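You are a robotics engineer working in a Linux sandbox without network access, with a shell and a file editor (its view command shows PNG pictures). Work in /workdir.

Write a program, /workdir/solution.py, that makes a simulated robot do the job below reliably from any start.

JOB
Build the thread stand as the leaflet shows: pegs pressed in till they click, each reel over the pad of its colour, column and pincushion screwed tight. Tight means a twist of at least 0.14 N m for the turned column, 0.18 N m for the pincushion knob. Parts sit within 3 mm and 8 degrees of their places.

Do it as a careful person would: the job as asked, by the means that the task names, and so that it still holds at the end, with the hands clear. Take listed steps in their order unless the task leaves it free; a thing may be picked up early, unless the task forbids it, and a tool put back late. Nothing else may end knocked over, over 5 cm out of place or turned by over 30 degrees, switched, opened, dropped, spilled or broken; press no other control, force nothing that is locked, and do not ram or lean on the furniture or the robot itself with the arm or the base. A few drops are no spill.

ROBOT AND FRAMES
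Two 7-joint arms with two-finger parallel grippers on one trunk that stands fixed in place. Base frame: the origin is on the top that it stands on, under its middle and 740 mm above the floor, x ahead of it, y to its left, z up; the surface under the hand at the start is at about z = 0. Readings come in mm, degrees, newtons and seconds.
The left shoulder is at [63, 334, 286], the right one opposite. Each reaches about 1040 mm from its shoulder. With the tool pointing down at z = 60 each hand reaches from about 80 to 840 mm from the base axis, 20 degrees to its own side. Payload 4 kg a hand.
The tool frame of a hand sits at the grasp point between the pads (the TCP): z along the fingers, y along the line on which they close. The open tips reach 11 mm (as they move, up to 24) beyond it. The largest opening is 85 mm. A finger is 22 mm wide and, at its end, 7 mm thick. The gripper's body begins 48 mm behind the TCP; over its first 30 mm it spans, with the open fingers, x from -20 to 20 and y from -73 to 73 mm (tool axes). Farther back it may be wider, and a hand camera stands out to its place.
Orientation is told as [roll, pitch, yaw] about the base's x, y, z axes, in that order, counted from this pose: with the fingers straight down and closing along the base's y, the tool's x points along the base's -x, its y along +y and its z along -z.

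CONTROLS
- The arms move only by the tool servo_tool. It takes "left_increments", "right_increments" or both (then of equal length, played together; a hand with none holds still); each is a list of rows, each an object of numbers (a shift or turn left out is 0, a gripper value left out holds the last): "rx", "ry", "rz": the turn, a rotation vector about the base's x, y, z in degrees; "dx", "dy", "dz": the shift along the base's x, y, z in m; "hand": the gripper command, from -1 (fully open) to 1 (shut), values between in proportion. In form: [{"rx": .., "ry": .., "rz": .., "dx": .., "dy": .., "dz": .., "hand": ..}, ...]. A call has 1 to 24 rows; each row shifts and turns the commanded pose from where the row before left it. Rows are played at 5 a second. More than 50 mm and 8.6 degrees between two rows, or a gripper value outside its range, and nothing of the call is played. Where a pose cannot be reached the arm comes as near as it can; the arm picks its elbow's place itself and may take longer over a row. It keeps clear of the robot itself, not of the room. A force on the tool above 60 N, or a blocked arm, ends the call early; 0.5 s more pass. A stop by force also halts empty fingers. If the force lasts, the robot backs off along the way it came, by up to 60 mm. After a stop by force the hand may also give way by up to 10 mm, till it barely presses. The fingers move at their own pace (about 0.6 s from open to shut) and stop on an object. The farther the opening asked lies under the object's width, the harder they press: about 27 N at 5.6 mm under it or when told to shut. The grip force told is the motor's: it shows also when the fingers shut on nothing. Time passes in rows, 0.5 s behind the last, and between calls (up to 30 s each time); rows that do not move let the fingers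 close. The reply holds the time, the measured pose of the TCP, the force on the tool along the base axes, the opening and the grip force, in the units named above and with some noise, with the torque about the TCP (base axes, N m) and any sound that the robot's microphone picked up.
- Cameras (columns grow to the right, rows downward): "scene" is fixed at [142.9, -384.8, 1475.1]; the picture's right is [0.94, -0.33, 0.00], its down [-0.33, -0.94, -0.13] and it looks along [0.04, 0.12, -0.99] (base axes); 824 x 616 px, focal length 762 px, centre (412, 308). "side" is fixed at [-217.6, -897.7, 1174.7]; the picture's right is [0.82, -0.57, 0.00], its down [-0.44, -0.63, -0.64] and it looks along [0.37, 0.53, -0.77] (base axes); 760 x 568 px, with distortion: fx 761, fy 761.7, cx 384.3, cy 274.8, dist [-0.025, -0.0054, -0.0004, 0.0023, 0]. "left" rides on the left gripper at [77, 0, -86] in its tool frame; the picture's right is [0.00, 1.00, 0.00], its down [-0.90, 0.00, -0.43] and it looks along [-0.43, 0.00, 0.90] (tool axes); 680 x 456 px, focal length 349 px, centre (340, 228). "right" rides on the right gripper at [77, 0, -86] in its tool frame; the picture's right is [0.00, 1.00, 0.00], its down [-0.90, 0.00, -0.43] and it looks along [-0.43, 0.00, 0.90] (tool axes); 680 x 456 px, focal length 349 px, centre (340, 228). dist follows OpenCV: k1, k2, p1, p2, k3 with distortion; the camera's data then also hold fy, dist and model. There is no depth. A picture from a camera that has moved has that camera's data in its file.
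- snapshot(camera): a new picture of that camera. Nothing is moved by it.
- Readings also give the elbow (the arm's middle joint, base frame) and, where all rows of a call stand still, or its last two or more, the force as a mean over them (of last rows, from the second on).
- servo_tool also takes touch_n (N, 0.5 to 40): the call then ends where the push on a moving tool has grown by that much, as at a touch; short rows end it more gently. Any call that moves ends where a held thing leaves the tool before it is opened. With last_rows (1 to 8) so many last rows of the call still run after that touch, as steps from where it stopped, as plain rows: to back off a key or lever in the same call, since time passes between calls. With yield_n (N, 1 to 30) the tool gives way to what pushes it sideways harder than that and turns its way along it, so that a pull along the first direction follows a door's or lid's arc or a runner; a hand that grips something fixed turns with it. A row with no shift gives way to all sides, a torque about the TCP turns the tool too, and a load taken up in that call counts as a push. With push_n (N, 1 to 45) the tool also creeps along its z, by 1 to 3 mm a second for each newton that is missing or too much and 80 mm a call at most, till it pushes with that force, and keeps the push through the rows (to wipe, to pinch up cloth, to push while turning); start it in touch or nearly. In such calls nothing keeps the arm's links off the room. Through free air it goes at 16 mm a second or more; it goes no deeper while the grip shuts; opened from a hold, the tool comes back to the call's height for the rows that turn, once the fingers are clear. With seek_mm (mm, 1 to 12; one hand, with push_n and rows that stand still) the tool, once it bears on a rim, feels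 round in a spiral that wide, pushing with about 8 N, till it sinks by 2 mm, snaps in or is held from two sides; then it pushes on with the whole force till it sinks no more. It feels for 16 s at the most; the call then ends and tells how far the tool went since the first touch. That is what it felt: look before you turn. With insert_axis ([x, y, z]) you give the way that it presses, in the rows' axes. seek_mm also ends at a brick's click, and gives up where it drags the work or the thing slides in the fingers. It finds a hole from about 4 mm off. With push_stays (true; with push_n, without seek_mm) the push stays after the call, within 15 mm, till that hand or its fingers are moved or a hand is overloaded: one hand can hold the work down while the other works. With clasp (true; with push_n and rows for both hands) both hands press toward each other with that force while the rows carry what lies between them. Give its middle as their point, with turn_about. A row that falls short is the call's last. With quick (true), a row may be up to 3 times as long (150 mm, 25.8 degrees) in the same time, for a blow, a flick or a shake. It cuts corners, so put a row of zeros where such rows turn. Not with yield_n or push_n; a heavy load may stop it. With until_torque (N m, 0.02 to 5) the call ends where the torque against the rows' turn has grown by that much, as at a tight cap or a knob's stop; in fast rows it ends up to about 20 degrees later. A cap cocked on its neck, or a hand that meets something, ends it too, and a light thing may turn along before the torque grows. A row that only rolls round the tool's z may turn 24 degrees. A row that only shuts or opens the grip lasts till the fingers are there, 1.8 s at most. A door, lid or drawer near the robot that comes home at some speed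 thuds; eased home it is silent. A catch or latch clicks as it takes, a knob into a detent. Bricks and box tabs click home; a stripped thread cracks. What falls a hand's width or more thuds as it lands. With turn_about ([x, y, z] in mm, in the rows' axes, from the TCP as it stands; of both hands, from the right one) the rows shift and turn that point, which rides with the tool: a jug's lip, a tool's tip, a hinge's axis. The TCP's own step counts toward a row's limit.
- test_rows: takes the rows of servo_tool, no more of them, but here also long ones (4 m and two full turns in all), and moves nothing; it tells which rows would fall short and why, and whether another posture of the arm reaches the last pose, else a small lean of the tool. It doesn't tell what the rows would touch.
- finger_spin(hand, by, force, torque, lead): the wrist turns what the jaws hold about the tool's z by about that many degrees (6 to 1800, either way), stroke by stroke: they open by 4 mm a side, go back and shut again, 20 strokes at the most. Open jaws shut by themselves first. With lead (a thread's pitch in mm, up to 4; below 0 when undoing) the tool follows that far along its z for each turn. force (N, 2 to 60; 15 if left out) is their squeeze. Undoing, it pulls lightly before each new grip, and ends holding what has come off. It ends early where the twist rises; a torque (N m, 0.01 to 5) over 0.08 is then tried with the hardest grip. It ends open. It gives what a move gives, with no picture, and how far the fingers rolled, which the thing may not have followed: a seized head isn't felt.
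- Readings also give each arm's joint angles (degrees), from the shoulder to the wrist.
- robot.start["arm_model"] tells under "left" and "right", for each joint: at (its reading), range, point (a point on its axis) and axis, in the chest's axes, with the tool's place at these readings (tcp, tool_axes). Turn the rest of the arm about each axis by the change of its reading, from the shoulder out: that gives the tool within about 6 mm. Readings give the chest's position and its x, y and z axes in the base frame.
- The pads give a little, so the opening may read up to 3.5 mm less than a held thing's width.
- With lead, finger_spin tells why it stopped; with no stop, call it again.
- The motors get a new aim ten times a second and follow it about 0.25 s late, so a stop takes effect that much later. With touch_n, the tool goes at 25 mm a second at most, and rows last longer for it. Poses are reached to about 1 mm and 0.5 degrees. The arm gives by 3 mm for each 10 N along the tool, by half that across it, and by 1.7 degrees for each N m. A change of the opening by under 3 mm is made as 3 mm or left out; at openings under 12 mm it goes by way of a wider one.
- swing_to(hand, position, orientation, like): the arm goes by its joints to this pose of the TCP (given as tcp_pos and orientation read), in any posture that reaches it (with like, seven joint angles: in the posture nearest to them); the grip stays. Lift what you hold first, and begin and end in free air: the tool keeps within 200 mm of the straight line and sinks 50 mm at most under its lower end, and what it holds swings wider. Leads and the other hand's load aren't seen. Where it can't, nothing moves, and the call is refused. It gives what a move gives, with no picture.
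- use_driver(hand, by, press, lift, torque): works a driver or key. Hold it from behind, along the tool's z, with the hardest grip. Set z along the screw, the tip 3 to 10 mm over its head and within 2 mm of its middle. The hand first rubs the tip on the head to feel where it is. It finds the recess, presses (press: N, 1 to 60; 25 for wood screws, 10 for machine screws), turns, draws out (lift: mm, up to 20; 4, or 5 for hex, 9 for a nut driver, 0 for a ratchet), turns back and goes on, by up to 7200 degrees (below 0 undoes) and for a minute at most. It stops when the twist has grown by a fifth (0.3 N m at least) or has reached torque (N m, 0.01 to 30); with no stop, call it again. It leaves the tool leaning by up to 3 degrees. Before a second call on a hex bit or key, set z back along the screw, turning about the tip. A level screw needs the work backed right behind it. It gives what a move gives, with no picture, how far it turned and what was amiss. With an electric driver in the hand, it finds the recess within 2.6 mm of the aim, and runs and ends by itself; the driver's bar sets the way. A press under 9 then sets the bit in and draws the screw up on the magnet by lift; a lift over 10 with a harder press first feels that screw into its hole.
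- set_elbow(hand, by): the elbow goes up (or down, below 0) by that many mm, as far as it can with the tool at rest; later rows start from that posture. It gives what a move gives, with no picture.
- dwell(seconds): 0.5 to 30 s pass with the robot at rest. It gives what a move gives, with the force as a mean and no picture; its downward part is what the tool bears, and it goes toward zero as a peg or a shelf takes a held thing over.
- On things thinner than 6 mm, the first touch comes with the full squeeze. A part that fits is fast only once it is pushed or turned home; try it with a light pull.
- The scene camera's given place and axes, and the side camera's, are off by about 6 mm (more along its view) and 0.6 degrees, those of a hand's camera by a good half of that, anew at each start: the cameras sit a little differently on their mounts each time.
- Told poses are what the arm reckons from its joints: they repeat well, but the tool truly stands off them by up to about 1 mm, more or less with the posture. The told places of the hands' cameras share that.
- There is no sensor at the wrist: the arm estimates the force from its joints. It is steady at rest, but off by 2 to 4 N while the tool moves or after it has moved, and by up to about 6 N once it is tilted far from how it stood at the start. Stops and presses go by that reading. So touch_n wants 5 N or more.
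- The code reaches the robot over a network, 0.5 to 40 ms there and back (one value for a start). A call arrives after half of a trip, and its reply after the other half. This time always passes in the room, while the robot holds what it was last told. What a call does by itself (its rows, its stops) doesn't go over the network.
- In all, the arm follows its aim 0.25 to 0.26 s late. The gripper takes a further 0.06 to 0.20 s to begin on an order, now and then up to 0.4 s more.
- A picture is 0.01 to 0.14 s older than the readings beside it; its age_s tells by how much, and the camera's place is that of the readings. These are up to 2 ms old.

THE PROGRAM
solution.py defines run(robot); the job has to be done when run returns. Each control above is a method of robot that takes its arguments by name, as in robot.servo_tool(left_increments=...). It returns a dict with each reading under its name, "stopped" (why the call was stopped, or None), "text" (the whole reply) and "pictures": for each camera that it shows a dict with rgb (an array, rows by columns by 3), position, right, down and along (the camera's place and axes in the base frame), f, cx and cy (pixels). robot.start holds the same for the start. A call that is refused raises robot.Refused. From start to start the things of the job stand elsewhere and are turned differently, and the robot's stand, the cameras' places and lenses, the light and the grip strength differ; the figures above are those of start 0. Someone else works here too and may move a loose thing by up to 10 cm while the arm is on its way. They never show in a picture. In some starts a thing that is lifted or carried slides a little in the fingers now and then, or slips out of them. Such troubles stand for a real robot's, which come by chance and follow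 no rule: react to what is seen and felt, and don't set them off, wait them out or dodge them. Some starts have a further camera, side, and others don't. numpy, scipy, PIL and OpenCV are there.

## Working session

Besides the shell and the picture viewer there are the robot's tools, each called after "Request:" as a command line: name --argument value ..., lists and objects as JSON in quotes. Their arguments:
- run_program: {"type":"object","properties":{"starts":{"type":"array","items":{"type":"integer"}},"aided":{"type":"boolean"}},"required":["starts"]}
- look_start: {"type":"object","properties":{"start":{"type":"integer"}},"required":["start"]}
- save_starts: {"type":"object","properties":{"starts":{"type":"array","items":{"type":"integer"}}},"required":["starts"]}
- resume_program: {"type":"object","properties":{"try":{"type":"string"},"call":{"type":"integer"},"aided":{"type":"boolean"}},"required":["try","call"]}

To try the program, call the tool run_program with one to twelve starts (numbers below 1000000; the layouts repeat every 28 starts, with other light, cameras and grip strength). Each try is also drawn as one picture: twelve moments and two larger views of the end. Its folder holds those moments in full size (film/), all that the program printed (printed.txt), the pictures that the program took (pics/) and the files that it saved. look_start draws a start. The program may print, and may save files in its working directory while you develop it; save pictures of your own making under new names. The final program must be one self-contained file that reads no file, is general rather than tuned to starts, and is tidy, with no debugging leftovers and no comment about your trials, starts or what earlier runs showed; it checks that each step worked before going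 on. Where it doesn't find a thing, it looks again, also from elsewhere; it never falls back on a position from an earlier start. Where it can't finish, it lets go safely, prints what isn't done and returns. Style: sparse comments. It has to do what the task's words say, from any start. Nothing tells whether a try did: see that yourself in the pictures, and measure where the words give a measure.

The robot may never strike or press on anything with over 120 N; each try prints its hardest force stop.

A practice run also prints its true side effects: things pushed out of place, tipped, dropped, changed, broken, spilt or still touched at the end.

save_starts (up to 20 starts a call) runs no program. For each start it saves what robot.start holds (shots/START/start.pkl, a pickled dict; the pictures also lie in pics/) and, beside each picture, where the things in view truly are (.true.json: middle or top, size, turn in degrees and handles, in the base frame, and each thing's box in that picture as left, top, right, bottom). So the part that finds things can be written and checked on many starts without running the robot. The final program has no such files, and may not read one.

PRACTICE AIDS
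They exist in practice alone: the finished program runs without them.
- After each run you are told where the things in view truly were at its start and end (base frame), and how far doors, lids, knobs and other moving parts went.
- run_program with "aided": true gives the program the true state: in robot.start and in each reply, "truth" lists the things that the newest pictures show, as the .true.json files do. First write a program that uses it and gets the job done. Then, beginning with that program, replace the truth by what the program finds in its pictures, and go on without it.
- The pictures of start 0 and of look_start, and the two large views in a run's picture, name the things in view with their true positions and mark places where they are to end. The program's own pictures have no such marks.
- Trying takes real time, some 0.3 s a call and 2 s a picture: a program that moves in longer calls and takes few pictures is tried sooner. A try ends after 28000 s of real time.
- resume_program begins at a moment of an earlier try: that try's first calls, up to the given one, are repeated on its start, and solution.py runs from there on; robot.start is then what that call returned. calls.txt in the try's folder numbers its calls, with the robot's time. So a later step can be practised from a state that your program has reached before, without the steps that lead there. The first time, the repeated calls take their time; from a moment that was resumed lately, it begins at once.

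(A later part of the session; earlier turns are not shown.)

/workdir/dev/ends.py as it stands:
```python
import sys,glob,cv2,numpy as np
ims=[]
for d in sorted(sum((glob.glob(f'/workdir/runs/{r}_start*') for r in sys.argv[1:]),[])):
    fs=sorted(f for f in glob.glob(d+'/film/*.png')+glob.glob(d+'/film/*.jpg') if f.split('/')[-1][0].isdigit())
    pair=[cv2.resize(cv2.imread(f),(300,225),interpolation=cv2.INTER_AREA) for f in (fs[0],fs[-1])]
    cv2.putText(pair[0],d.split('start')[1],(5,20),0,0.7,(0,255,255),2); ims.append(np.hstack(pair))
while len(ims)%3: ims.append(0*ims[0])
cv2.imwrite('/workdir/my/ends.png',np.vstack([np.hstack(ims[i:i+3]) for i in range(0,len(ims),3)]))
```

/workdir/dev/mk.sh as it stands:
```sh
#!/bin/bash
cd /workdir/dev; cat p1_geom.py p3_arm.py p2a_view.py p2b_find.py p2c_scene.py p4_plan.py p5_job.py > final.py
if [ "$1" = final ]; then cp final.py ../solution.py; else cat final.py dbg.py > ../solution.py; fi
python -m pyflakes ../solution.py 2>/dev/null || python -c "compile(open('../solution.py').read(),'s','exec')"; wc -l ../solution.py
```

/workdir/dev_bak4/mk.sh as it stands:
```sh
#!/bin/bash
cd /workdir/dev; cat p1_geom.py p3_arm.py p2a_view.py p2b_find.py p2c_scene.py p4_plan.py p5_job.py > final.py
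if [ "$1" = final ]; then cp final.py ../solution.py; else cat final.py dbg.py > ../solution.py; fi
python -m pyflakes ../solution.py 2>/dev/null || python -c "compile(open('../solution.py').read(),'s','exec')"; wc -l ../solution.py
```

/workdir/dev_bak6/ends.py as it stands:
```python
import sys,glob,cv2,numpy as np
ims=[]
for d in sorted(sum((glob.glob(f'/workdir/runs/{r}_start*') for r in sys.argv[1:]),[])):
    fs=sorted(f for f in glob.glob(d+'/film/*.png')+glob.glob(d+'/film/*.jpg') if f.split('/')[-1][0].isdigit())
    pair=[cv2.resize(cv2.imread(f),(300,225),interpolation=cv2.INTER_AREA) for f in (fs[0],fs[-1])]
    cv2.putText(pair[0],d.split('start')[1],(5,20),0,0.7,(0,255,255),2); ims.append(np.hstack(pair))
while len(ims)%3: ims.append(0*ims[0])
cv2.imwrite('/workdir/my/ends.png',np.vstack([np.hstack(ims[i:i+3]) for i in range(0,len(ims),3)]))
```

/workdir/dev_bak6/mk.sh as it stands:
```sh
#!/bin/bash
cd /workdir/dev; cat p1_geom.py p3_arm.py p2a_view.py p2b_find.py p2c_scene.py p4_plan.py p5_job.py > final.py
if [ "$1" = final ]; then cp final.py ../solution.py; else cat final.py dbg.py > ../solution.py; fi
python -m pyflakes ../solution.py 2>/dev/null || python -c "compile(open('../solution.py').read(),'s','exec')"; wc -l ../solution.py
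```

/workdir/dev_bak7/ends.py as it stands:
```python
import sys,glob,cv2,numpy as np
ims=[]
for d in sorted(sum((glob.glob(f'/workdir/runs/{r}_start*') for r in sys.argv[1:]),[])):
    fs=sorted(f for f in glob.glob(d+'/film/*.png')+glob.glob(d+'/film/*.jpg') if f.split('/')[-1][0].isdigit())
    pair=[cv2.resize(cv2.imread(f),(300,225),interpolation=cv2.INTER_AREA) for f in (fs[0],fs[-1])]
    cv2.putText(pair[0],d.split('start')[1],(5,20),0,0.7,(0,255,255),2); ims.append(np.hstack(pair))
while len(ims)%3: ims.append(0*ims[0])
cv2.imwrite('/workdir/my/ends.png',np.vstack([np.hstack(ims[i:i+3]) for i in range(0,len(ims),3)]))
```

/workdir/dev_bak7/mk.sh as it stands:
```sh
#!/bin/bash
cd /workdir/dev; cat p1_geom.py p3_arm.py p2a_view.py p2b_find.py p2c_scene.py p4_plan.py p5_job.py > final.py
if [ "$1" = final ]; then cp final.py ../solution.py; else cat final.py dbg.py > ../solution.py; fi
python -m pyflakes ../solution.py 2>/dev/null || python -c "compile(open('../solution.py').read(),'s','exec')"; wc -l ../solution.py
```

```bash
cd /workdir/dev; sleep 560; cut -c1-300 h1.out
```

```text
True lie 194 white [119, 222, 16] -170 [309.0, -152.0] NOROUTE-go-pick_up whi*:l-45 STAND whi:l-20 12s
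True lie 297 green [111, 516, 16] -128 [285.0, -68.0] NOROUTE-go-pick_upx4 gre*:r-30 STAND gre:r0 16s
```

```bash
cd /workdir/dev; cat drops.py; grep -l "left the tool\|slipped" ../runs/*/printed.txt | wc -l; ls -d ../runs/*/ | wc -l; for f in $(grep -l "left the tool\|slipped" ../runs/*/printed.txt); do d=$(dirname $f); echo -n "$(basename $d): "; if [ -f $d/log.txt ]; then awk '/STEP/{s=$3" "$4} /TROUBLE/&&/left the tool|slipped/{printf "%s; ", s}' $d/log.txt; else grep -o "row [0-9]*\|the [a-z ]* slipped" $f | tr '\n' ';'; fi; echo; done; cut -c1-300 h1.out
```

```text
exec(open('lib.py').read())
def load(s, tag, run='015'):
    D = pickle.load(open(f'../runs/{run}_start{s}/{tag}.pkl', 'rb'))
    eyes = {}
    for h, d in D['eyes'].items(): eyes[h] = Eye(); eyes[h].__dict__.update(d)
    views = []
    for d in D['views']:
        v = View(dict(d['pic'], rgb=cv2.imdecode(d['png'], 1)), eyes[d['hand']], d['pose'], d['opening'], [])
        v.clear = np.unpackbits(d['clear']).reshape(v.clear.shape).astype(bool); v.truth = d['truth']; views.append(v)
    sc = Scene(); sc.ground = Ground.__new__(Ground); sc.ground.__dict__.update(D['ground']); sc.foot = Foot(*D['foot'])
    sc.mounted = {STEPS[i]: h for i, h in D['mounted'].items()}
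    sc.sockets = [Thing('socket', SOCKET, b) for b in D['sockets']]
    T = []
    for v in views:
        for t in v.truth:
            if not any(t['name'] == u['name'] and np.linalg.norm(np.subtract(t['centre'], u['centre'])) < 4 for u in T): T.append(t)
    for t in T:
        n = t['name']; t['key'] = 'peg' if 'peg' in n else n.split()[0] + ' reel' if 'cotton' in n else next((k for k in ('column', 'dish', 'knob') if k in n), None)
    T = [t for t in T if t['key'] and not any(s.name == t['key'] and np.linalg.norm(s.on(sc.foot, h).middle - t['centre']) < 4 for s, h in sc.mounted.items())]
    if tag != 'pegs':
        first = 1 if tag == 'reels' else 2
        sc.seats = lambda so, w, f=sc.seats: [*f(so, w), *([[Thing(x.name, x.shape, st.on(sc.foot, st.rest).base)] for x in STAGES[first]] for st in STAGES[first])]
    return sc, views, D['wide'], T, D['dropped']
TAGS = dict(pegs=lambda k: k == 'peg', reels=lambda k: 'reel' in k, rest=lambda k: k in ('column', 'dish', 'knob'))
if __name__ == '__main__':
    for tag in TAGS:
        for s in range(88, 100):
            try: sc, views, wide, T, dr = load(s, tag)
            except FileNotFoundError: print(s, tag, 'none'); continue
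            print(s, len(views), wide, ' '.join('%s%s t%d%s' % (t['key'][:3], [int(c) for c in t['centre']], t['tilt'], '*' * int(gap(np.array(t['centre']), sc.foot.base) < 90)) for t in T if TAGS[tag](t['key'])).replace(', ', ','))
33
211
010_start9: white reel; 
011_start70: dish call; 
011_start75: dish call; 
011_start76: white reel; column call; 
014_start82: peg in; 
014_start85: peg in; peg in; 
017_start103: dish call; 
017_start105: blue reel; 
017_start106: dish call; dish call; dish call; 
017_start109: knob call; 
018_start104: column call; 
018_start114: peg in; 
019_start126: row 4;
024_start135: blue reel; 
026_start205: row 8;
027_start212: row 5;row 4;
027_start214: row 12;
027_start219: row 4;
033_start256: ; 
033_start275: ; 
039_start296: peg in; 
039_start304: yellow reel; yellow reel; 
039_start308: peg in; peg in; peg in; white reel; 
040_start326: 
043_start404: row 8;
043_start411: row 4;row 4;
045_start421: row 7;
046_start423: red reel; blue reel; column call; 
050_start403: peg in; 
050_start404: green reel; blue reel; 
050_start408: green reel; 
051_start436: row 10;
051_start437: row 10;
True lie 194 white [119, 222, 16] -170 [309.0, -152.0] NOROUTE-go-pick_up whi*:l-45 STAND whi:l-20 12s
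True lie 297 green [111, 516, 16] -128 [285.0, -68.0] NOROUTE-go-pick_upx4 gre*:r-30 STAND gre:r0 16s
```

```bash
cd /workdir/dev; while pgrep -f g4.py >/dev/null; do sleep 5; done; cut -c1-300 h1.out; nohup python g4.py 0:84 stand dish knobup knob column peg > h2.out 2>&1 &
```

```text
True lie 194 white [119, 222, 16] -170 [309.0, -152.0] NOROUTE-go-pick_up whi*:l-45 STAND whi:l-20 12s
True lie 297 green [111, 516, 16] -128 [285.0, -68.0] NOROUTE-go-pick_upx4 gre*:r-30 STAND gre:r0 16s
True lie 338 white [63, 160, 16] -133 [292.0, -70.0] NOROUTE-go-pick_upx3 whi*:r60 STAND whi:r0 15s
True lie 374 blue [22, 438, 16] 179 [232.0, 253.0] NOROUTE-go-pick_up blu*:r-41 STAND blu:r-10 10s
True lie 399 blue [117, 176, 16] 28 [275.0, -112.0] NOROUTE-go-pick_upx3 blu*:l-45 STAND blu:l0 16s
[(('lie', True), 300)]
```

```bash
cd /workdir/dev; sleep 570; cut -c1-300 h2.out
```

```text
True dish 31 None [171, -356, 8] 0 [299.0, 135.0] NOROUTE-go-pick_upx3 dis:l0 STAND dis:l0 10s
False knob 16 None [245, 100, 21] 174 [254.0, 206.0] <the knob is out of reach>x3 13s
False knob 51 None [91, -6, 21] -127 [226.0, 189.0] <the knob is out of reach>x3 12s
False knob 63 None [113, -269, 21] -63 [275.0, -112.0] <the knob is out of reach>x3 12s
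True column 28 None [159, -301, 12] 105 [358.0, -145.0] NOROUTE-go-pick_up col*:l60 STAND col:l0 9s
False column 29 None [56, 39, 12] -49 [267.0, 189.0] <the column is out of reach>x3 17s
```

```bash
cd /workdir; dev/mk.sh final; rm -rf dev_bak7; mkdir dev_bak7; cp dev/p[1-5]*.py dev_bak7/; diff keep/solution_051.py solution.py | head -90
```

```text
2091 ../solution.py
189a190,195
>     def settled(self):
>         return self.at(self.base - UP * self.cloud()[:, 2].min())
> 
>     def lies_like(self, other):
>         return self.name == other.name and np.linalg.norm(self.base - other.base) < 12 and angle(self.axis, other.axis) < 6
> 
359,360c365,366
<         self.held = None
<         self.parked = False
---
>         self.held, self.parked = None, False
>         self.dead_ends = []
1347c1353
<         """The grasps that serve a target, each with its best target and their joint cost."""
---
>         """The grasps that serve a target, each with its best target and their joint cost; none that led nowhere before."""
1353c1359,1361
<                 options[key] = [(option, target) for target in targets for option in self.placings(held, target)[:4]]
---
>                 barred = [place for hold, place in self.arm.dead_ends if hold.lies_like(held)]
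>                 options[key] = [(option, target) for target in targets if not any(map(target.lies_like, barred))
>                                 for option in self.placings(held, target)[:4]]
1615c1623
<     def free_spots(self, thing, most=10):
---
>     def free_spots(self, thing, most=12):
1622c1630
<             if all(gap(spot, other) > 70 for other in chosen) and min(gap(spot, arm.shoulder) for arm in self.arms) > 280:
---
>             if all(gap(spot, other) > 70 for other in chosen) and (gap(spot, self.arms[0].posts) > (210, 210, 130)).all():
1664,1665c1672,1674
<             then = grasps(place)
<             if direct(then, place) or transfers(then, place, stood):
---
>             settled = place.settled()
>             then = grasps(settled)
>             if direct(then, settled) or transfers(then, settled, stood):
1685a1695
>         self.forget_dead_ends()
1687a1698,1701
>     def forget_dead_ends(self):
>         for arm in self.arms:
>             arm.dead_ends.clear()
> 
1693a1708
>             arm.dead_ends.append((arm.held, target))
1786c1801
<         self.scene.loose.append([target.at(target.base - UP * target.cloud()[:, 2].min())])
---
>         self.scene.loose.append([target.settled()])
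1842a1858
>             arm.dead_ends.append((arm.held, step.on(scene.foot, step.rest)))
2044a2061
>                     self.forget_dead_ends()
```

Request:
run_program --starts '[440,441,442,443,444,445,446,447,448,449,450,451]'

```text
start 440: the program ran to its end; ended at 813 s after 366 calls; force stops 0; side effects: none; picture: runs/053_start440/film.png
truly, at the start (base frame, mm): thread stand foot middle [350.0, -159.0, 18.0], turned -170.0 degrees; red cotton reel middle [329.0, 170.0, 31.0], turned 8.0 degrees; yellow cotton reel middle [272.0, 195.0, 31.0], turned -69.0 degrees; green cotton reel middle [410.0, 9.0, 31.0], turned -106.0 degrees; blue cotton reel middle [118.0, -8.0, 23.0], turned 44.0 degrees; white cotton reel middle [157.0, 113.0, 23.0], turned 22.0 degrees; pin dish middle [322.0, -559.0, 16.0], turned -119.0 degrees; wooden peg middle [225.0, -330.0, 42.0], turned -90.0 degrees; wooden peg middle [225.0, -380.0, 42.0], turned -90.0 degrees; wooden peg middle [225.0, -430.0, 42.0], turned -90.0 degrees; wooden peg middle [225.0, -480.0, 42.0], turned -90.0 degrees; wooden peg middle [225.0, -530.0, 42.0], turned -90.0 degrees; turned column middle [300.0, -330.0, 63.0], turned -90.0 degrees; pincushion knob middle [410.0, -306.0, 33.0], turned -153.0 degrees; thread stand leaflet middle [594.0, -272.0, 133.0], turned -90.0 degrees; thread stand board middle [330.0, -430.0, 12.0], turned -90.0 degrees
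truly, at the end (base frame, mm): thread stand foot middle [350.0, -159.0, 18.0], turned -170.0 degrees; red cotton reel middle [340.0, -104.0, 56.0], turned -2.0 degrees; yellow cotton reel middle [296.0, -151.0, 56.0], turned -41.0 degrees; green cotton reel middle [326.0, -208.0, 56.0], turned 138.0 degrees; blue cotton reel middle [389.0, -197.0, 56.0], turned 80.0 degrees; white cotton reel middle [399.0, -133.0, 56.0], turned -21.0 degrees; pin dish middle [350.0, -159.0, 115.0], turned -53.0 degrees; wooden peg middle [340.0, -105.0, 56.0], turned -102.0 degrees; wooden peg middle [295.0, -151.0, 56.0], turned -78.0 degrees; wooden peg middle [325.0, -208.0, 56.0], turned -47.0 degrees; wooden peg middle [389.0, -197.0, 56.0], turned -31.0 degrees; wooden peg middle [398.0, -133.0, 56.0], turned -42.0 degrees; turned column middle [350.0, -159.0, 77.0], turned -65.0 degrees; pincushion knob middle [350.0, -159.0, 148.0], turned -117.0 degrees; thread stand board middle [330.0, -430.0, 12.0], turned -90.0 degrees; reel board middle [330.0, 100.0, 9.0], turned -90.0 degrees
The thread stand is built.

start 441: the program ran to its end; ended at 897 s after 402 calls; force stops 0; side effects: none; picture: runs/053_start441/film.png
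truly, at the start (base frame, mm): thread stand foot middle [321.0, -186.0, 18.0], turned -85.0 degrees; red cotton reel middle [393.0, -12.0, 31.0], turned 111.0 degrees; yellow cotton reel middle [142.0, 180.0, 23.0], turned 114.0 degrees; green cotton reel middle [365.0, 277.0, 15.0], turned 179.0 degrees; blue cotton reel middle [163.0, 24.0, 23.0], turned -103.0 degrees; white cotton reel middle [153.0, 121.0, 15.0], turned 89.0 degrees; pin dish middle [308.0, -570.0, 15.0], turned 83.0 degrees; wooden peg middle [225.0, -330.0, 42.0], turned -90.0 degrees; wooden peg middle [225.0, -380.0, 42.0], turned -90.0 degrees; wooden peg middle [225.0, -430.0, 42.0], turned -90.0 degrees; wooden peg middle [225.0, -480.0, 42.0], turned -90.0 degrees; wooden peg middle [225.0, -530.0, 42.0], turned -90.0 degrees; turned column middle [300.0, -330.0, 63.0], turned -90.0 degrees; pincushion knob middle [365.0, -456.0, 33.0], turned -161.0 degrees; thread stand board middle [330.0, -430.0, 12.0], turned -90.0 degrees; thread stand leaflet middle [600.0, -110.0, 133.0], turned -91.0 degrees
truly, at the end (base frame, mm): thread stand foot middle [321.0, -186.0, 18.0], turned -85.0 degrees; red cotton reel middle [266.0, -191.0, 56.0], turned 88.0 degrees; yellow cotton reel middle [308.0, -239.0, 56.0], turned 72.0 degrees; green cotton reel middle [368.0, -214.0, 56.0], turned -15.0 degrees; blue cotton reel middle [363.0, -150.0, 56.0], turned -83.0 degrees; white cotton reel middle [299.0, -135.0, 56.0], turned -45.0 degrees; pin dish middle [320.0, -186.0, 115.0], turned 147.0 degrees; wooden peg middle [266.0, -191.0, 56.0], turned -117.0 degrees; wooden peg middle [309.0, -240.0, 56.0], turned -78.0 degrees; wooden peg middle [368.0, -214.0, 56.0], turned -64.0 degrees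; wooden peg middle [362.0, -150.0, 56.0], turned -15.0 degrees; wooden peg middle [299.0, -135.0, 56.0], turned -18.0 degrees; turned column middle [321.0, -186.0, 77.0], turned -65.0 degrees; pincushion knob middle [321.0, -186.0, 148.0], turned -91.0 degrees; thread stand board middle [330.0, -430.0, 12.0], turned -90.0 degrees; reel board middle [330.0, 100.0, 9.0], turned -90.0 degrees
The thread stand is built.

start 442: the program ran to its end; ended at 897 s after 413 calls; force stops 0; side effects: none; picture: runs/053_start442/film.png
truly, at the start (base frame, mm): thread stand foot middle [290.0, -161.0, 18.0], turned 156.0 degrees; red cotton reel middle [378.0, 143.0, 31.0], turned 58.0 degrees; yellow cotton reel middle [149.0, 110.0, 23.0], turned 70.0 degrees; green cotton reel middle [293.0, 193.0, 31.0], turned -97.0 degrees; blue cotton reel middle [169.0, 34.0, 15.0], turned 87.0 degrees; white cotton reel middle [201.0, 176.0, 31.0], turned 25.0 degrees; pin dish middle [299.0, -585.0, 14.0], turned 84.0 degrees; wooden peg middle [225.0, -330.0, 42.0], turned -90.0 degrees; wooden peg middle [225.0, -380.0, 42.0], turned -90.0 degrees; wooden peg middle [225.0, -430.0, 42.0], turned -90.0 degrees; wooden peg middle [225.0, -480.0, 42.0], turned -90.0 degrees; wooden peg middle [225.0, -530.0, 42.0], turned -90.0 degrees; turned column middle [300.0, -330.0, 63.0], turned -90.0 degrees; pincushion knob middle [397.0, -383.0, 33.0], turned 65.0 degrees; thread stand leaflet middle [604.0, -82.0, 133.0], turned -96.0 degrees; thread stand board middle [330.0, -430.0, 12.0], turned -90.0 degrees
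truly, at the end (base frame, mm): thread stand foot middle [290.0, -161.0, 18.0], turned 157.0 degrees; red cotton reel middle [312.0, -111.0, 56.0], turned 66.0 degrees; yellow cotton reel middle [249.0, -125.0, 56.0], turned 41.0 degrees; green cotton reel middle [243.0, -190.0, 56.0], turned -77.0 degrees; blue cotton reel middle [302.0, -214.0, 56.0], turned -150.0 degrees; white cotton reel middle [344.0, -166.0, 56.0], turned -13.0 degrees; pin dish middle [291.0, -162.0, 115.0], turned 161.0 degrees; wooden peg middle [312.0, -111.0, 56.0], turned -103.0 degrees; wooden peg middle [249.0, -125.0, 56.0], turned -89.0 degrees; wooden peg middle [243.0, -189.0, 56.0], turned -30.0 degrees; wooden peg middle [302.0, -215.0, 56.0], turned -17.0 degrees; wooden peg middle [345.0, -166.0, 56.0], turned -35.0 degrees; turned column middle [290.0, -161.0, 77.0], turned -66.0 degrees; pincushion knob middle [290.0, -161.0, 148.0], turned 103.0 degrees; thread stand board middle [330.0, -429.0, 12.0], turned -90.0 degrees; reel board middle [330.0, 100.0, 9.0], turned -90.0 degrees
Setback: the knob is not where it was.
The thread stand is built.

start 443: the program ran to its end; ended at 839 s after 392 calls; force stops 0; side effects: none; picture: runs/053_start443/film.png
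truly, at the start (base frame, mm): thread stand foot middle [226.0, 189.0, 18.0], turned -94.0 degrees; red cotton reel middle [298.0, 389.0, 31.0], turned -77.0 degrees; yellow cotton reel middle [159.0, 529.0, 31.0], turned -145.0 degrees; green cotton reel middle [290.0, 559.0, 31.0], turned 66.0 degrees; blue cotton reel middle [107.0, 431.0, 23.0], turned -69.0 degrees; white cotton reel middle [193.0, 475.0, 31.0], turned 13.0 degrees; pin dish middle [264.0, -238.0, 13.0], turned -39.0 degrees; wooden peg middle [175.0, 20.0, 42.0], turned -90.0 degrees; wooden peg middle [175.0, -30.0, 42.0], turned -90.0 degrees; wooden peg middle [175.0, -80.0, 42.0], turned -90.0 degrees; wooden peg middle [175.0, -130.0, 42.0], turned -90.0 degrees; wooden peg middle [175.0, -180.0, 42.0], turned -90.0 degrees; turned column middle [250.0, 20.0, 63.0], turned -90.0 degrees; pincushion knob middle [281.0, -111.0, 33.0], turned 107.0 degrees; thread stand leaflet middle [547.0, 99.0, 133.0], turned -91.0 degrees; thread stand board middle [280.0, -80.0, 12.0], turned -90.0 degrees
truly, at the end (base frame, mm): thread stand foot middle [226.0, 190.0, 18.0], turned -94.0 degrees; red cotton reel middle [172.0, 194.0, 56.0], turned -144.0 degrees; yellow cotton reel middle [206.0, 139.0, 56.0], turned 108.0 degrees; green cotton reel middle [268.0, 155.0, 56.0], turned -4.0 degrees; blue cotton reel middle [272.0, 219.0, 56.0], turned -121.0 degrees; white cotton reel middle [213.0, 243.0, 56.0], turned -51.0 degrees; pin dish middle [226.0, 190.0, 115.0], turned 7.0 degrees; wooden peg middle [171.0, 193.0, 56.0], turned -94.0 degrees; wooden peg middle [206.0, 139.0, 56.0], turned -82.0 degrees; wooden peg middle [268.0, 154.0, 56.0], turned -102.0 degrees; wooden peg middle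 [273.0, 219.0, 56.0], turned -63.0 degrees; wooden peg middle [213.0, 243.0, 56.0], turned -69.0 degrees; turned column middle [226.0, 190.0, 77.0], turned -85.0 degrees; pincushion knob middle [226.0, 190.0, 148.0], turned 137.0 degrees; reel board middle [280.0, 450.0, 9.0], turned -90.0 degrees; thread stand board middle [279.0, -80.0, 12.0], turned -90.0 degrees
Setback: the right arm fell short.
Setback: the right arm stopped in row 5 (right hand): the held thing left the tool.
The thread stand is built.

start 444: the program ran to its end; ended at 786 s after 342 calls; force stops 0; side effects: none; picture: runs/053_start444/film.png
truly, at the start (base frame, mm): thread stand foot middle [236.0, 235.0, 18.0], turned 109.0 degrees; red cotton reel middle [255.0, 594.0, 31.0], turned 88.0 degrees; yellow cotton reel middle [113.0, 506.0, 31.0], turned -71.0 degrees; green cotton reel middle [191.0, 515.0, 31.0], turned 131.0 degrees; blue cotton reel middle [28.0, 440.0, 23.0], turned 83.0 degrees; white cotton reel middle [50.0, 599.0, 23.0], turned 96.0 degrees; pin dish middle [215.0, -108.0, 16.0], turned -90.0 degrees; wooden peg middle [125.0, 70.0, 42.0], turned -90.0 degrees; wooden peg middle [125.0, 20.0, 42.0], turned -90.0 degrees; wooden peg middle [125.0, -30.0, 42.0], turned -90.0 degrees; wooden peg middle [125.0, -80.0, 42.0], turned -90.0 degrees; wooden peg middle [125.0, -130.0, 42.0], turned -90.0 degrees; turned column middle [200.0, 70.0, 63.0], turned -90.0 degrees; pincushion knob middle [308.0, -121.0, 33.0], turned 76.0 degrees; thread stand leaflet middle [478.0, 320.0, 133.0], turned -88.0 degrees; thread stand board middle [230.0, -30.0, 12.0], turned -90.0 degrees
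truly, at the end (base frame, mm): thread stand foot middle [236.0, 236.0, 18.0], turned 109.0 degrees; red cotton reel middle [288.0, 253.0, 56.0], turned 44.0 degrees; yellow cotton reel middle [235.0, 291.0, 56.0], turned -139.0 degrees; green cotton reel middle [184.0, 252.0, 56.0], turned 42.0 degrees; blue cotton reel middle [204.0, 191.0, 56.0], turned -43.0 degrees; white cotton reel middle [269.0, 192.0, 56.0], turned -27.0 degrees; pin dish middle [236.0, 236.0, 115.0], turned -71.0 degrees; wooden peg middle [288.0, 253.0, 56.0], turned -93.0 degrees; wooden peg middle [235.0, 291.0, 56.0], turned -41.0 degrees; wooden peg middle [184.0, 252.0, 56.0], turned -29.0 degrees; wooden peg middle [204.0, 191.0, 56.0], turned -89.0 degrees; wooden peg middle [269.0, 191.0, 56.0], turned -104.0 degrees; turned column middle [236.0, 236.0, 77.0], turned -94.0 degrees; pincushion knob middle [236.0, 236.0, 148.0], turned 103.0 degrees; reel board middle [225.0, 516.0, 9.0], turned -91.0 degrees; thread stand leaflet middle [478.0, 320.0, 133.0], turned -88.0 degrees
The thread stand is built.

start 445: the program ran to its end; ended at 820 s after 368 calls; force stops 0; side effects: none; picture: runs/053_start445/film.png
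truly, at the start (base frame, mm): thread stand foot middle [291.0, -71.0, 18.0], turned -71.0 degrees; red cotton reel middle [387.0, 289.0, 31.0], turned -46.0 degrees; yellow cotton reel middle [156.0, 322.0, 23.0], turned 29.0 degrees; green cotton reel middle [397.0, 141.0, 31.0], turned -79.0 degrees; blue cotton reel middle [147.0, 121.0, 23.0], turned -95.0 degrees; white cotton reel middle [212.0, 243.0, 31.0], turned 69.0 degrees; pin dish middle [321.0, -453.0, 16.0], turned 71.0 degrees; wooden peg middle [225.0, -230.0, 42.0], turned -90.0 degrees; wooden peg middle [225.0, -280.0, 42.0], turned -90.0 degrees; wooden peg middle [225.0, -330.0, 42.0], turned -90.0 degrees; wooden peg middle [225.0, -380.0, 42.0], turned -90.0 degrees; wooden peg middle [225.0, -430.0, 42.0], turned -90.0 degrees; turned column middle [300.0, -230.0, 63.0], turned -90.0 degrees; pincushion knob middle [409.0, -219.0, 33.0], turned 117.0 degrees; thread stand leaflet middle [587.0, -61.0, 133.0], turned -87.0 degrees; thread stand board middle [330.0, -330.0, 12.0], turned -90.0 degrees
truly, at the end (base frame, mm): thread stand foot middle [291.0, -71.0, 18.0], turned -70.0 degrees; red cotton reel middle [239.0, -89.0, 56.0], turned -15.0 degrees; yellow cotton reel middle [293.0, -125.0, 56.0], turned 43.0 degrees; green cotton reel middle [343.0, -86.0, 56.0], turned -71.0 degrees; blue cotton reel middle [321.0, -26.0, 56.0], turned -108.0 degrees; white cotton reel middle [258.0, -28.0, 56.0], turned 40.0 degrees; pin dish middle [291.0, -71.0, 115.0], turned 124.0 degrees; wooden peg middle [239.0, -89.0, 56.0], turned -86.0 degrees; wooden peg middle [292.0, -126.0, 56.0], turned -78.0 degrees; wooden peg middle [343.0, -87.0, 56.0], turned -81.0 degrees; wooden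 peg middle [322.0, -26.0, 56.0], turned -10.0 degrees; wooden peg middle [257.0, -27.0, 56.0], turned -37.0 degrees; turned column middle [291.0, -71.0, 77.0], turned -86.0 degrees; pincushion knob middle [291.0, -71.0, 148.0], turned 137.0 degrees; thread stand board middle [330.0, -329.0, 12.0], turned -90.0 degrees; reel board middle [330.0, 200.0, 9.0], turned -90.0 degrees
The thread stand is built.

start 446: the program ran to its end; ended at 802 s after 365 calls; force stops 0; side effects: none; picture: runs/053_start446/film.png
truly, at the start (base frame, mm): thread stand foot middle [309.0, -152.0, 18.0], turned -84.0 degrees; red cotton reel middle [351.0, 145.0, 31.0], turned -179.0 degrees; yellow cotton reel middle [167.0, 115.0, 23.0], turned -117.0 degrees; green cotton reel middle [398.0, -4.0, 31.0], turned 173.0 degrees; blue cotton reel middle [132.0, -10.0, 23.0], turned 169.0 degrees; white cotton reel middle [203.0, 198.0, 31.0], turned -165.0 degrees; pin dish middle [315.0, -508.0, 16.0], turned -90.0 degrees; wooden peg middle [225.0, -330.0, 42.0], turned -90.0 degrees; wooden peg middle [225.0, -380.0, 42.0], turned -90.0 degrees; wooden peg middle [225.0, -430.0, 42.0], turned -90.0 degrees; wooden peg middle [225.0, -480.0, 42.0], turned -90.0 degrees; wooden peg middle [225.0, -530.0, 42.0], turned -90.0 degrees; turned column middle [300.0, -330.0, 63.0], turned -90.0 degrees; pincushion knob middle [329.0, -398.0, 33.0], turned -5.0 degrees; thread stand leaflet middle [589.0, -68.0, 133.0], turned -88.0 degrees; reel board middle [330.0, 100.0, 9.0], turned -90.0 degrees
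truly, at the end (base frame, mm): thread stand foot middle [309.0, -152.0, 18.0], turned -85.0 degrees; red cotton reel middle [254.0, -157.0, 56.0], turned -156.0 degrees; yellow cotton reel middle [298.0, -205.0, 56.0], turned 173.0 degrees; green cotton reel middle [356.0, -179.0, 56.0], turned 170.0 degrees; blue cotton reel middle [351.0, -116.0, 56.0], turned -160.0 degrees; white cotton reel middle [288.0, -101.0, 56.0], turned 169.0 degrees; pin dish middle [309.0, -152.0, 115.0], turned -48.0 degrees; wooden peg middle [255.0, -157.0, 56.0], turned -95.0 degrees; wooden peg middle [297.0, -205.0, 56.0], turned -79.0 degrees; wooden peg middle [357.0, -180.0, 56.0], turned -46.0 degrees; wooden peg middle [351.0, -115.0, 56.0], turned -19.0 degrees; wooden peg middle [288.0, -101.0, 56.0], turned -25.0 degrees; turned column middle [309.0, -152.0, 77.0], turned -71.0 degrees; pincushion knob middle [309.0, -152.0, 148.0], turned 20.0 degrees; thread stand board middle [330.0, -429.0, 12.0], turned -90.0 degrees; reel board middle [330.0, 100.0, 9.0], turned -90.0 degrees
The thread stand is built.

start 447: the program ran to its end; ended at 1016 s after 477 calls; force stops 0; side effects: none; picture: runs/053_start447/film.png
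truly, at the start (base frame, mm): thread stand foot middle [303.0, -74.0, 18.0], turned -96.0 degrees; red cotton reel middle [300.0, 215.0, 31.0], turned -33.0 degrees; yellow cotton reel middle [181.0, 311.0, 27.0], turned 67.0 degrees; green cotton reel middle [289.0, 369.0, 15.0], turned 174.0 degrees; blue cotton reel middle [124.0, 159.0, 23.0], turned -123.0 degrees; white cotton reel middle [235.0, 200.0, 31.0], turned -90.0 degrees; pin dish middle [310.0, -397.0, 16.0], turned 134.0 degrees; wooden peg middle [225.0, -230.0, 42.0], turned -90.0 degrees; wooden peg middle [225.0, -280.0, 42.0], turned -90.0 degrees; wooden peg middle [225.0, -330.0, 42.0], turned -90.0 degrees; wooden peg middle [225.0, -380.0, 42.0], turned -90.0 degrees; wooden peg middle [225.0, -430.0, 42.0], turned -90.0 degrees; turned column middle [300.0, -230.0, 63.0], turned -90.0 degrees; pincushion knob middle [403.0, -277.0, 33.0], turned -170.0 degrees; thread stand leaflet middle [600.0, -107.0, 133.0], turned -89.0 degrees; thread stand board middle [330.0, -330.0, 12.0], turned -90.0 degrees
truly, at the end (base frame, mm): thread stand foot middle [303.0, -74.0, 18.0], turned -96.0 degrees; red cotton reel middle [249.0, -68.0, 56.0], turned -14.0 degrees; yellow cotton reel middle [281.0, -124.0, 56.0], turned 93.0 degrees; green cotton reel middle [343.0, -111.0, 56.0], turned -105.0 degrees; blue cotton reel middle [351.0, -47.0, 56.0], turned -155.0 degrees; white cotton reel middle [292.0, -20.0, 56.0], turned 105.0 degrees; pin dish middle [303.0, -74.0, 115.0], turned -176.0 degrees; wooden peg middle [249.0, -68.0, 56.0], turned -101.0 degrees; wooden peg middle [281.0, -124.0, 56.0], turned -76.0 degrees; wooden peg middle [344.0, -111.0, 56.0], turned -76.0 degrees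; wooden peg middle [351.0, -46.0, 56.0], turned -6.0 degrees; wooden peg middle [292.0, -20.0, 56.0], turned -20.0 degrees; turned column middle [303.0, -74.0, 77.0], turned -86.0 degrees; pincushion knob middle [303.0, -74.0, 148.0], turned -126.0 degrees; thread stand board middle [330.0, -330.0, 12.0], turned -90.0 degrees; reel board middle [330.0, 200.0, 9.0], turned -90.0 degrees
Setback: the fingers did not get hold of the red reel.
Setback: the right arm stopped in row 8 (right hand): the held thing left the tool.
The thread stand is built.

start 448: the program ran to its end; ended at 829 s after 379 calls; force stops 0; side effects: none; picture: runs/053_start448/film.png
truly, at the start (base frame, mm): thread stand foot middle [358.0, -145.0, 18.0], turned 97.0 degrees; red cotton reel middle [381.0, 148.0, 31.0], turned 84.0 degrees; yellow cotton reel middle [152.0, 214.0, 23.0], turned -110.0 degrees; green cotton reel middle [324.0, 262.0, 23.0], turned -54.0 degrees; blue cotton reel middle [222.0, 33.0, 31.0], turned 61.0 degrees; white cotton reel middle [159.0, 126.0, 23.0], turned 177.0 degrees; pin dish middle [324.0, -586.0, 14.0], turned -34.0 degrees; wooden peg middle [225.0, -330.0, 42.0], turned -90.0 degrees; wooden peg middle [225.0, -380.0, 42.0], turned -90.0 degrees; wooden peg middle [225.0, -430.0, 42.0], turned -90.0 degrees; wooden peg middle [225.0, -480.0, 42.0], turned -90.0 degrees; wooden peg middle [225.0, -530.0, 42.0], turned -90.0 degrees; turned column middle [300.0, -330.0, 63.0], turned -90.0 degrees; pincushion knob middle [380.0, -346.0, 33.0], turned -164.0 degrees; reel board middle [330.0, 100.0, 9.0], turned -90.0 degrees; thread stand leaflet middle [612.0, -169.0, 133.0], turned -88.0 degrees
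truly, at the end (base frame, mm): thread stand foot middle [358.0, -146.0, 18.0], turned 97.0 degrees; red cotton reel middle [413.0, -139.0, 56.0], turned 47.0 degrees; yellow cotton reel middle [368.0, -91.0, 56.0], turned -174.0 degrees; green cotton reel middle [310.0, -118.0, 56.0], turned -116.0 degrees; blue cotton reel middle [318.0, -183.0, 56.0], turned 57.0 degrees; white cotton reel middle [381.0, -196.0, 56.0], turned 119.0 degrees; pin dish middle [358.0, -146.0, 115.0], turned 41.0 degrees; wooden peg middle [413.0, -139.0, 56.0], turned -101.0 degrees; wooden peg middle [369.0, -92.0, 56.0], turned -79.0 degrees; wooden peg middle [310.0, -119.0, 56.0], turned -33.0 degrees; wooden peg middle [318.0, -183.0, 56.0], turned -12.0 degrees; wooden peg middle [381.0, -195.0, 56.0], turned -31.0 degrees; turned column middle [358.0, -146.0, 77.0], turned -68.0 degrees; pincushion knob middle [358.0, -146.0, 148.0], turned -130.0 degrees; thread stand board middle [330.0, -430.0, 12.0], turned -90.0 degrees; reel board middle [330.0, 100.0, 9.0], turned -90.0 degrees
The thread stand is built.

start 449: the program ran to its end; ended at 872 s after 418 calls; force stops 0; side effects: none; picture: runs/053_start449/film.png
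truly, at the start (base frame, mm): thread stand foot middle [267.0, 189.0, 18.0], turned -87.0 degrees; red cotton reel middle [247.0, 606.0, 26.0], turned -105.0 degrees; yellow cotton reel middle [215.0, 517.0, 31.0], turned 149.0 degrees; green cotton reel middle [252.0, 350.0, 31.0], turned 165.0 degrees; blue cotton reel middle [170.0, 404.0, 31.0], turned -25.0 degrees; white cotton reel middle [110.0, 531.0, 23.0], turned 175.0 degrees; pin dish middle [271.0, -220.0, 15.0], turned -142.0 degrees; wooden peg middle [175.0, 20.0, 42.0], turned -90.0 degrees; wooden peg middle [175.0, -30.0, 42.0], turned -90.0 degrees; wooden peg middle [175.0, -80.0, 42.0], turned -90.0 degrees; wooden peg middle [175.0, -130.0, 42.0], turned -90.0 degrees; wooden peg middle [175.0, -180.0, 42.0], turned -90.0 degrees; turned column middle [250.0, 20.0, 63.0], turned -90.0 degrees; pincushion knob middle [358.0, -35.0, 33.0], turned 42.0 degrees; thread stand board middle [280.0, -80.0, 12.0], turned -90.0 degrees; thread stand leaflet middle [565.0, 157.0, 133.0], turned -90.0 degrees
truly, at the end (base frame, mm): thread stand foot middle [267.0, 188.0, 18.0], turned -87.0 degrees; red cotton reel middle [212.0, 186.0, 56.0], turned 148.0 degrees; yellow cotton reel middle [252.0, 135.0, 56.0], turned 73.0 degrees; green cotton reel middle [313.0, 158.0, 56.0], turned 149.0 degrees; blue cotton reel middle [309.0, 223.0, 56.0], turned -149.0 degrees; white cotton reel middle [247.0, 240.0, 56.0], turned 126.0 degrees; pin dish middle [266.0, 189.0, 115.0], turned -114.0 degrees; wooden peg middle [212.0, 186.0, 56.0], turned -94.0 degrees; wooden peg middle [252.0, 135.0, 56.0], turned -89.0 degrees; wooden peg middle [313.0, 158.0, 56.0], turned -85.0 degrees; wooden peg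 middle [310.0, 223.0, 56.0], turned -94.0 degrees; wooden peg middle [248.0, 240.0, 56.0], turned -124.0 degrees; turned column middle [267.0, 188.0, 77.0], turned -73.0 degrees; pincushion knob middle [267.0, 188.0, 148.0], turned 79.0 degrees; reel board middle [280.0, 450.0, 9.0], turned -90.0 degrees; thread stand board middle [278.0, -80.0, 12.0], turned -90.0 degrees
Setback: the right arm fell short.
The thread stand is built.

start 450: the program ran to its end; ended at 864 s after 407 calls; force stops 0; side effects: none; picture: runs/053_start450/film.png
truly, at the start (base frame, mm): thread stand foot middle [292.0, -70.0, 18.0], turned 73.0 degrees; red cotton reel middle [359.0, 211.0, 31.0], turned -113.0 degrees; yellow cotton reel middle [160.0, 235.0, 23.0], turned 95.0 degrees; green cotton reel middle [377.0, 280.0, 31.0], turned 133.0 degrees; blue cotton reel middle [157.0, 174.0, 15.0], turned 78.0 degrees; white cotton reel middle [164.0, 298.0, 15.0], turned -95.0 degrees; pin dish middle [302.0, -451.0, 16.0], turned -89.0 degrees; wooden peg middle [225.0, -230.0, 42.0], turned -90.0 degrees; wooden peg middle [225.0, -280.0, 42.0], turned -90.0 degrees; wooden peg middle [225.0, -330.0, 42.0], turned -90.0 degrees; wooden peg middle [225.0, -380.0, 42.0], turned -90.0 degrees; wooden peg middle [225.0, -430.0, 42.0], turned -90.0 degrees; turned column middle [300.0, -230.0, 63.0], turned -90.0 degrees; pincushion knob middle [391.0, -220.0, 33.0], turned -128.0 degrees; thread stand leaflet middle [603.0, -21.0, 133.0], turned -84.0 degrees; thread stand board middle [330.0, -330.0, 12.0], turned -90.0 degrees
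truly, at the end (base frame, mm): thread stand foot middle [292.0, -69.0, 18.0], turned 73.0 degrees; red cotton reel middle [345.0, -85.0, 56.0], turned -119.0 degrees; yellow cotton reel middle [325.0, -25.0, 56.0], turned 94.0 degrees; green cotton reel middle [260.0, -25.0, 56.0], turned 133.0 degrees; blue cotton reel middle [240.0, -87.0, 56.0], turned 136.0 degrees; white cotton reel middle [293.0, -125.0, 56.0], turned 44.0 degrees; pin dish middle [293.0, -69.0, 115.0], turned -30.0 degrees; wooden peg middle [345.0, -86.0, 56.0], turned -92.0 degrees; wooden peg middle [324.0, -25.0, 56.0], turned -75.0 degrees; wooden peg middle [259.0, -25.0, 56.0], turned -88.0 degrees; wooden peg middle [240.0, -87.0, 56.0], turned -41.0 degrees; wooden peg middle [293.0, -124.0, 56.0], turned -27.0 degrees; turned column middle [292.0, -69.0, 77.0], turned -91.0 degrees; pincushion knob middle [292.0, -69.0, 148.0], turned -111.0 degrees; thread stand board middle [331.0, -329.0, 12.0], turned -90.0 degrees; reel board middle [330.0, 200.0, 9.0], turned -90.0 degrees
The thread stand is built.

start 451: the program ran to its end; ended at 910 s after 410 calls; force stops 0; side effects: none; picture: runs/053_start451/film.png
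truly, at the start (base frame, mm): thread stand foot middle [299.0, 135.0, 18.0], turned -65.0 degrees; red cotton reel middle [292.0, 510.0, 31.0], turned 12.0 degrees; yellow cotton reel middle [156.0, 530.0, 23.0], turned -125.0 degrees; green cotton reel middle [296.0, 276.0, 31.0], turned -26.0 degrees; blue cotton reel middle [162.0, 356.0, 16.0], turned 95.0 degrees; white cotton reel middle [147.0, 441.0, 23.0], turned 33.0 degrees; pin dish middle [319.0, -264.0, 16.0], turned 177.0 degrees; wooden peg middle [225.0, -30.0, 42.0], turned -90.0 degrees; wooden peg middle [225.0, -80.0, 42.0], turned -90.0 degrees; wooden peg middle [225.0, -130.0, 42.0], turned -90.0 degrees; wooden peg middle [225.0, -180.0, 42.0], turned -90.0 degrees; wooden peg middle [225.0, -230.0, 42.0], turned -90.0 degrees; turned column middle [300.0, -30.0, 63.0], turned -90.0 degrees; pincushion knob middle [344.0, -98.0, 33.0], turned -113.0 degrees; thread stand leaflet middle [589.0, 220.0, 133.0], turned -93.0 degrees; thread stand board middle [330.0, -130.0, 12.0], turned -90.0 degrees
truly, at the end (base frame, mm): thread stand foot middle [299.0, 134.0, 18.0], turned -66.0 degrees; red cotton reel middle [250.0, 111.0, 56.0], turned -56.0 degrees; yellow cotton reel middle [306.0, 79.0, 56.0], turned 135.0 degrees; green cotton reel middle [354.0, 123.0, 56.0], turned -36.0 degrees; blue cotton reel middle [327.0, 181.0, 56.0], turned -33.0 degrees; white cotton reel middle [263.0, 175.0, 56.0], turned -2.0 degrees; pin dish middle [299.0, 134.0, 115.0], turned -144.0 degrees; wooden peg middle [249.0, 111.0, 56.0], turned -85.0 degrees; wooden peg middle [306.0, 79.0, 56.0], turned -84.0 degrees; wooden peg middle [353.0, 123.0, 56.0], turned -50.0 degrees; wooden peg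 middle [327.0, 182.0, 56.0], turned -55.0 degrees; wooden peg middle [262.0, 175.0, 56.0], turned -37.0 degrees; turned column middle [299.0, 134.0, 77.0], turned -87.0 degrees; pincushion knob middle [299.0, 134.0, 148.0], turned -89.0 degrees; reel board middle [330.0, 400.0, 9.0], turned -90.0 degrees; thread stand board middle [330.0, -128.0, 12.0], turned -90.0 degrees
Setback: the right arm fell short.
The thread stand is built.
```

```bash
cd /workdir; cmp solution.py runs/053_start440/solution.py && cp solution.py keep/solution_053.py; pgrep -fa g4.py; cut -c1-260 dev/h2.out; python dev/ends.py 053
cat > my/check053.py <<'E'
import numpy as np
# foot (x, y, turn); reels red..white; pegs; dish
D={440:((350,-159,-170),[(340,-104),(296,-151),(326,-208),(389,-197),(399,-133)],[(340,-105),(295,-151),(325,-208),(389,-197),(398,-133)],(350,-159)),
441:((321,-186,-85),[(266,-191),(308,-239),(368,-214),(363,-150),(299,-135)],[(266,-191),(309,-240),(368,-214),(362,-150),(299,-135)],(320,-186)),
442:((290,-161,157),[(312,-111),(249,-125),(243,-190),(302,-214),(344,-166)],[(312,-111),(249,-125),(243,-189),(302,-215),(345,-166)],(291,-162)),
443:((226,190,-94),[(172,194),(206,139),(268,155),(272,219),(213,243)],[(171,193),(206,139),(268,154),(273,219),(213,243)],(226,190)),
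444:((236,236,109),[(288,253),(235,291),(184,252),(204,191),(269,192)],[(288,253),(235,291),(184,252),(204,191),(269,191)],(236,236)),
445:((291,-71,-70),[(239,-89),(293,-125),(343,-86),(321,-26),(258,-28)],[(239,-89),(292,-126),(343,-87),(322,-26),(257,-27)],(291,-71)),
446:((309,-152,-85),[(254,-157),(298,-205),(356,-179),(351,-116),(288,-101)],[(255,-157),(297,-205),(357,-180),(351,-115),(288,-101)],(309,-152)),
447:((303,-74,-96),[(249,-68),(281,-124),(343,-111),(351,-47),(292,-20)],[(249,-68),(281,-124),(344,-111),(351,-46),(292,-20)],(303,-74)),
448:((358,-146,97),[(413,-139),(368,-91),(310,-118),(318,-183),(381,-196)],[(413,-139),(369,-92),(310,-119),(318,-183),(381,-195)],(358,-146)),
449:((267,188,-87),[(212,186),(252,135),(313,158),(309,223),(247,240)],[(212,186),(252,135),(313,158),(310,223),(248,240)],(266,189)),
450:((292,-69,73),[(345,-85),(325,-25),(260,-25),(240,-87),(293,-125)],[(345,-86),(324,-25),(259,-25),(240,-87),(293,-124)],(293,-69)),
451:((299,134,-66),[(250,111),(306,79),(354,123),(327,181),(263,175)],[(249,111),(306,79),(353,123),(327,182),(262,175)],(299,134))}
for s,(f,r,g,d) in D.items():
    a=np.radians(f[2]-90+72*np.arange(5)); p=np.c_[f[0]+55*np.cos(a),f[1]+55*np.sin(a)]
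    print(s,'reels',np.round(np.linalg.norm(p-np.array(r),axis=1).max(),1),'pegs',np.round(np.linalg.norm(p[:,None]-np.array(g),axis=2).min(1).max(),1),'dish',round(float(np.hypot(d[0]-f[0],d[1]-f[1])),1))
E
python my/check053.py
```

```text
True dish 31 None [171, -356, 8] 0 [299.0, 135.0] NOROUTE-go-pick_upx3 dis:l0 STAND dis:l0 10s
False knob 16 None [245, 100, 21] 174 [254.0, 206.0] <the knob is out of reach>x3 13s
False knob 51 None [91, -6, 21] -127 [226.0, 189.0] <the knob is out of reach>x3 12s
False knob 63 None [113, -269, 21] -63 [275.0, -112.0] <the knob is out of reach>x3 12s
True column 28 None [159, -301, 12] 105 [358.0, -145.0] NOROUTE-go-pick_up col*:l60 STAND col:l0 9s
False column 29 None [56, 39, 12] -49 [267.0, 189.0] <the column is out of reach>x3 17s
False column 66 None [140, 207, 12] -66 [232.0, 253.0] <the column is out of reach>x3 11s
True column 83 None [163, -292, 12] -73 [303.0, -74.0] NOROUTE-go-pick_upx4 col*:l60 RELAY col*:l60 STAND col:l0 20s
True peg 14 blue [41, -523, 4] -137 [280.0, -217.0] NOROUTE-go-pick_upx4 peg*:l-45 NOROUTE-go-carryx3 RELAY <there is no way to bring the peg to the stand> NOROUTE-go-pick_upx5 NOROUTE-park-go peg*:r60 RELAY peg*:l-30 62s
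True peg 25 yellow [351, -301, 12] 91 [291.0, -71.0] peg*:r-60 RELAY <there is no way to bring the peg to the stand> peg*:l-45 1s
False peg 64 yellow [201, -515, 11] -86 [354.0, -163.0] dis:r0 STAND <the peg is out of reach>x3 11s
[(('column', False), 2), (('column', True), 82), (('dish', True), 84), (('knob', False), 3), (('knob', True), 81), (('knobup', True), 84), (('peg', False), 1), (('peg', True), 83), (('stand', True), 84)]
440 reels 0.9 pegs 1.0 dish 0.0
441 reels 0.9 pegs 0.6 dish 1.0
442 reels 0.8 pegs 0.8 dish 1.4
443 reels 0.9 pegs 0.8 dish 0.0
444 reels 0.9 pegs 1.1 dish 0.0
445 reels 1.0 pegs 1.2 dish 0.0
446 reels 1.5 pegs 1.0 dish 0.0
447 reels 0.9 pegs 0.7 dish 0.0
448 reels 1.3 pegs 0.9 dish 0.0
449 reels 0.9 pegs 1.0 dish 1.4
450 reels 1.8 pegs 1.1 dish 1.0
451 reels 1.4 pegs 1.3 dish 0.0
```

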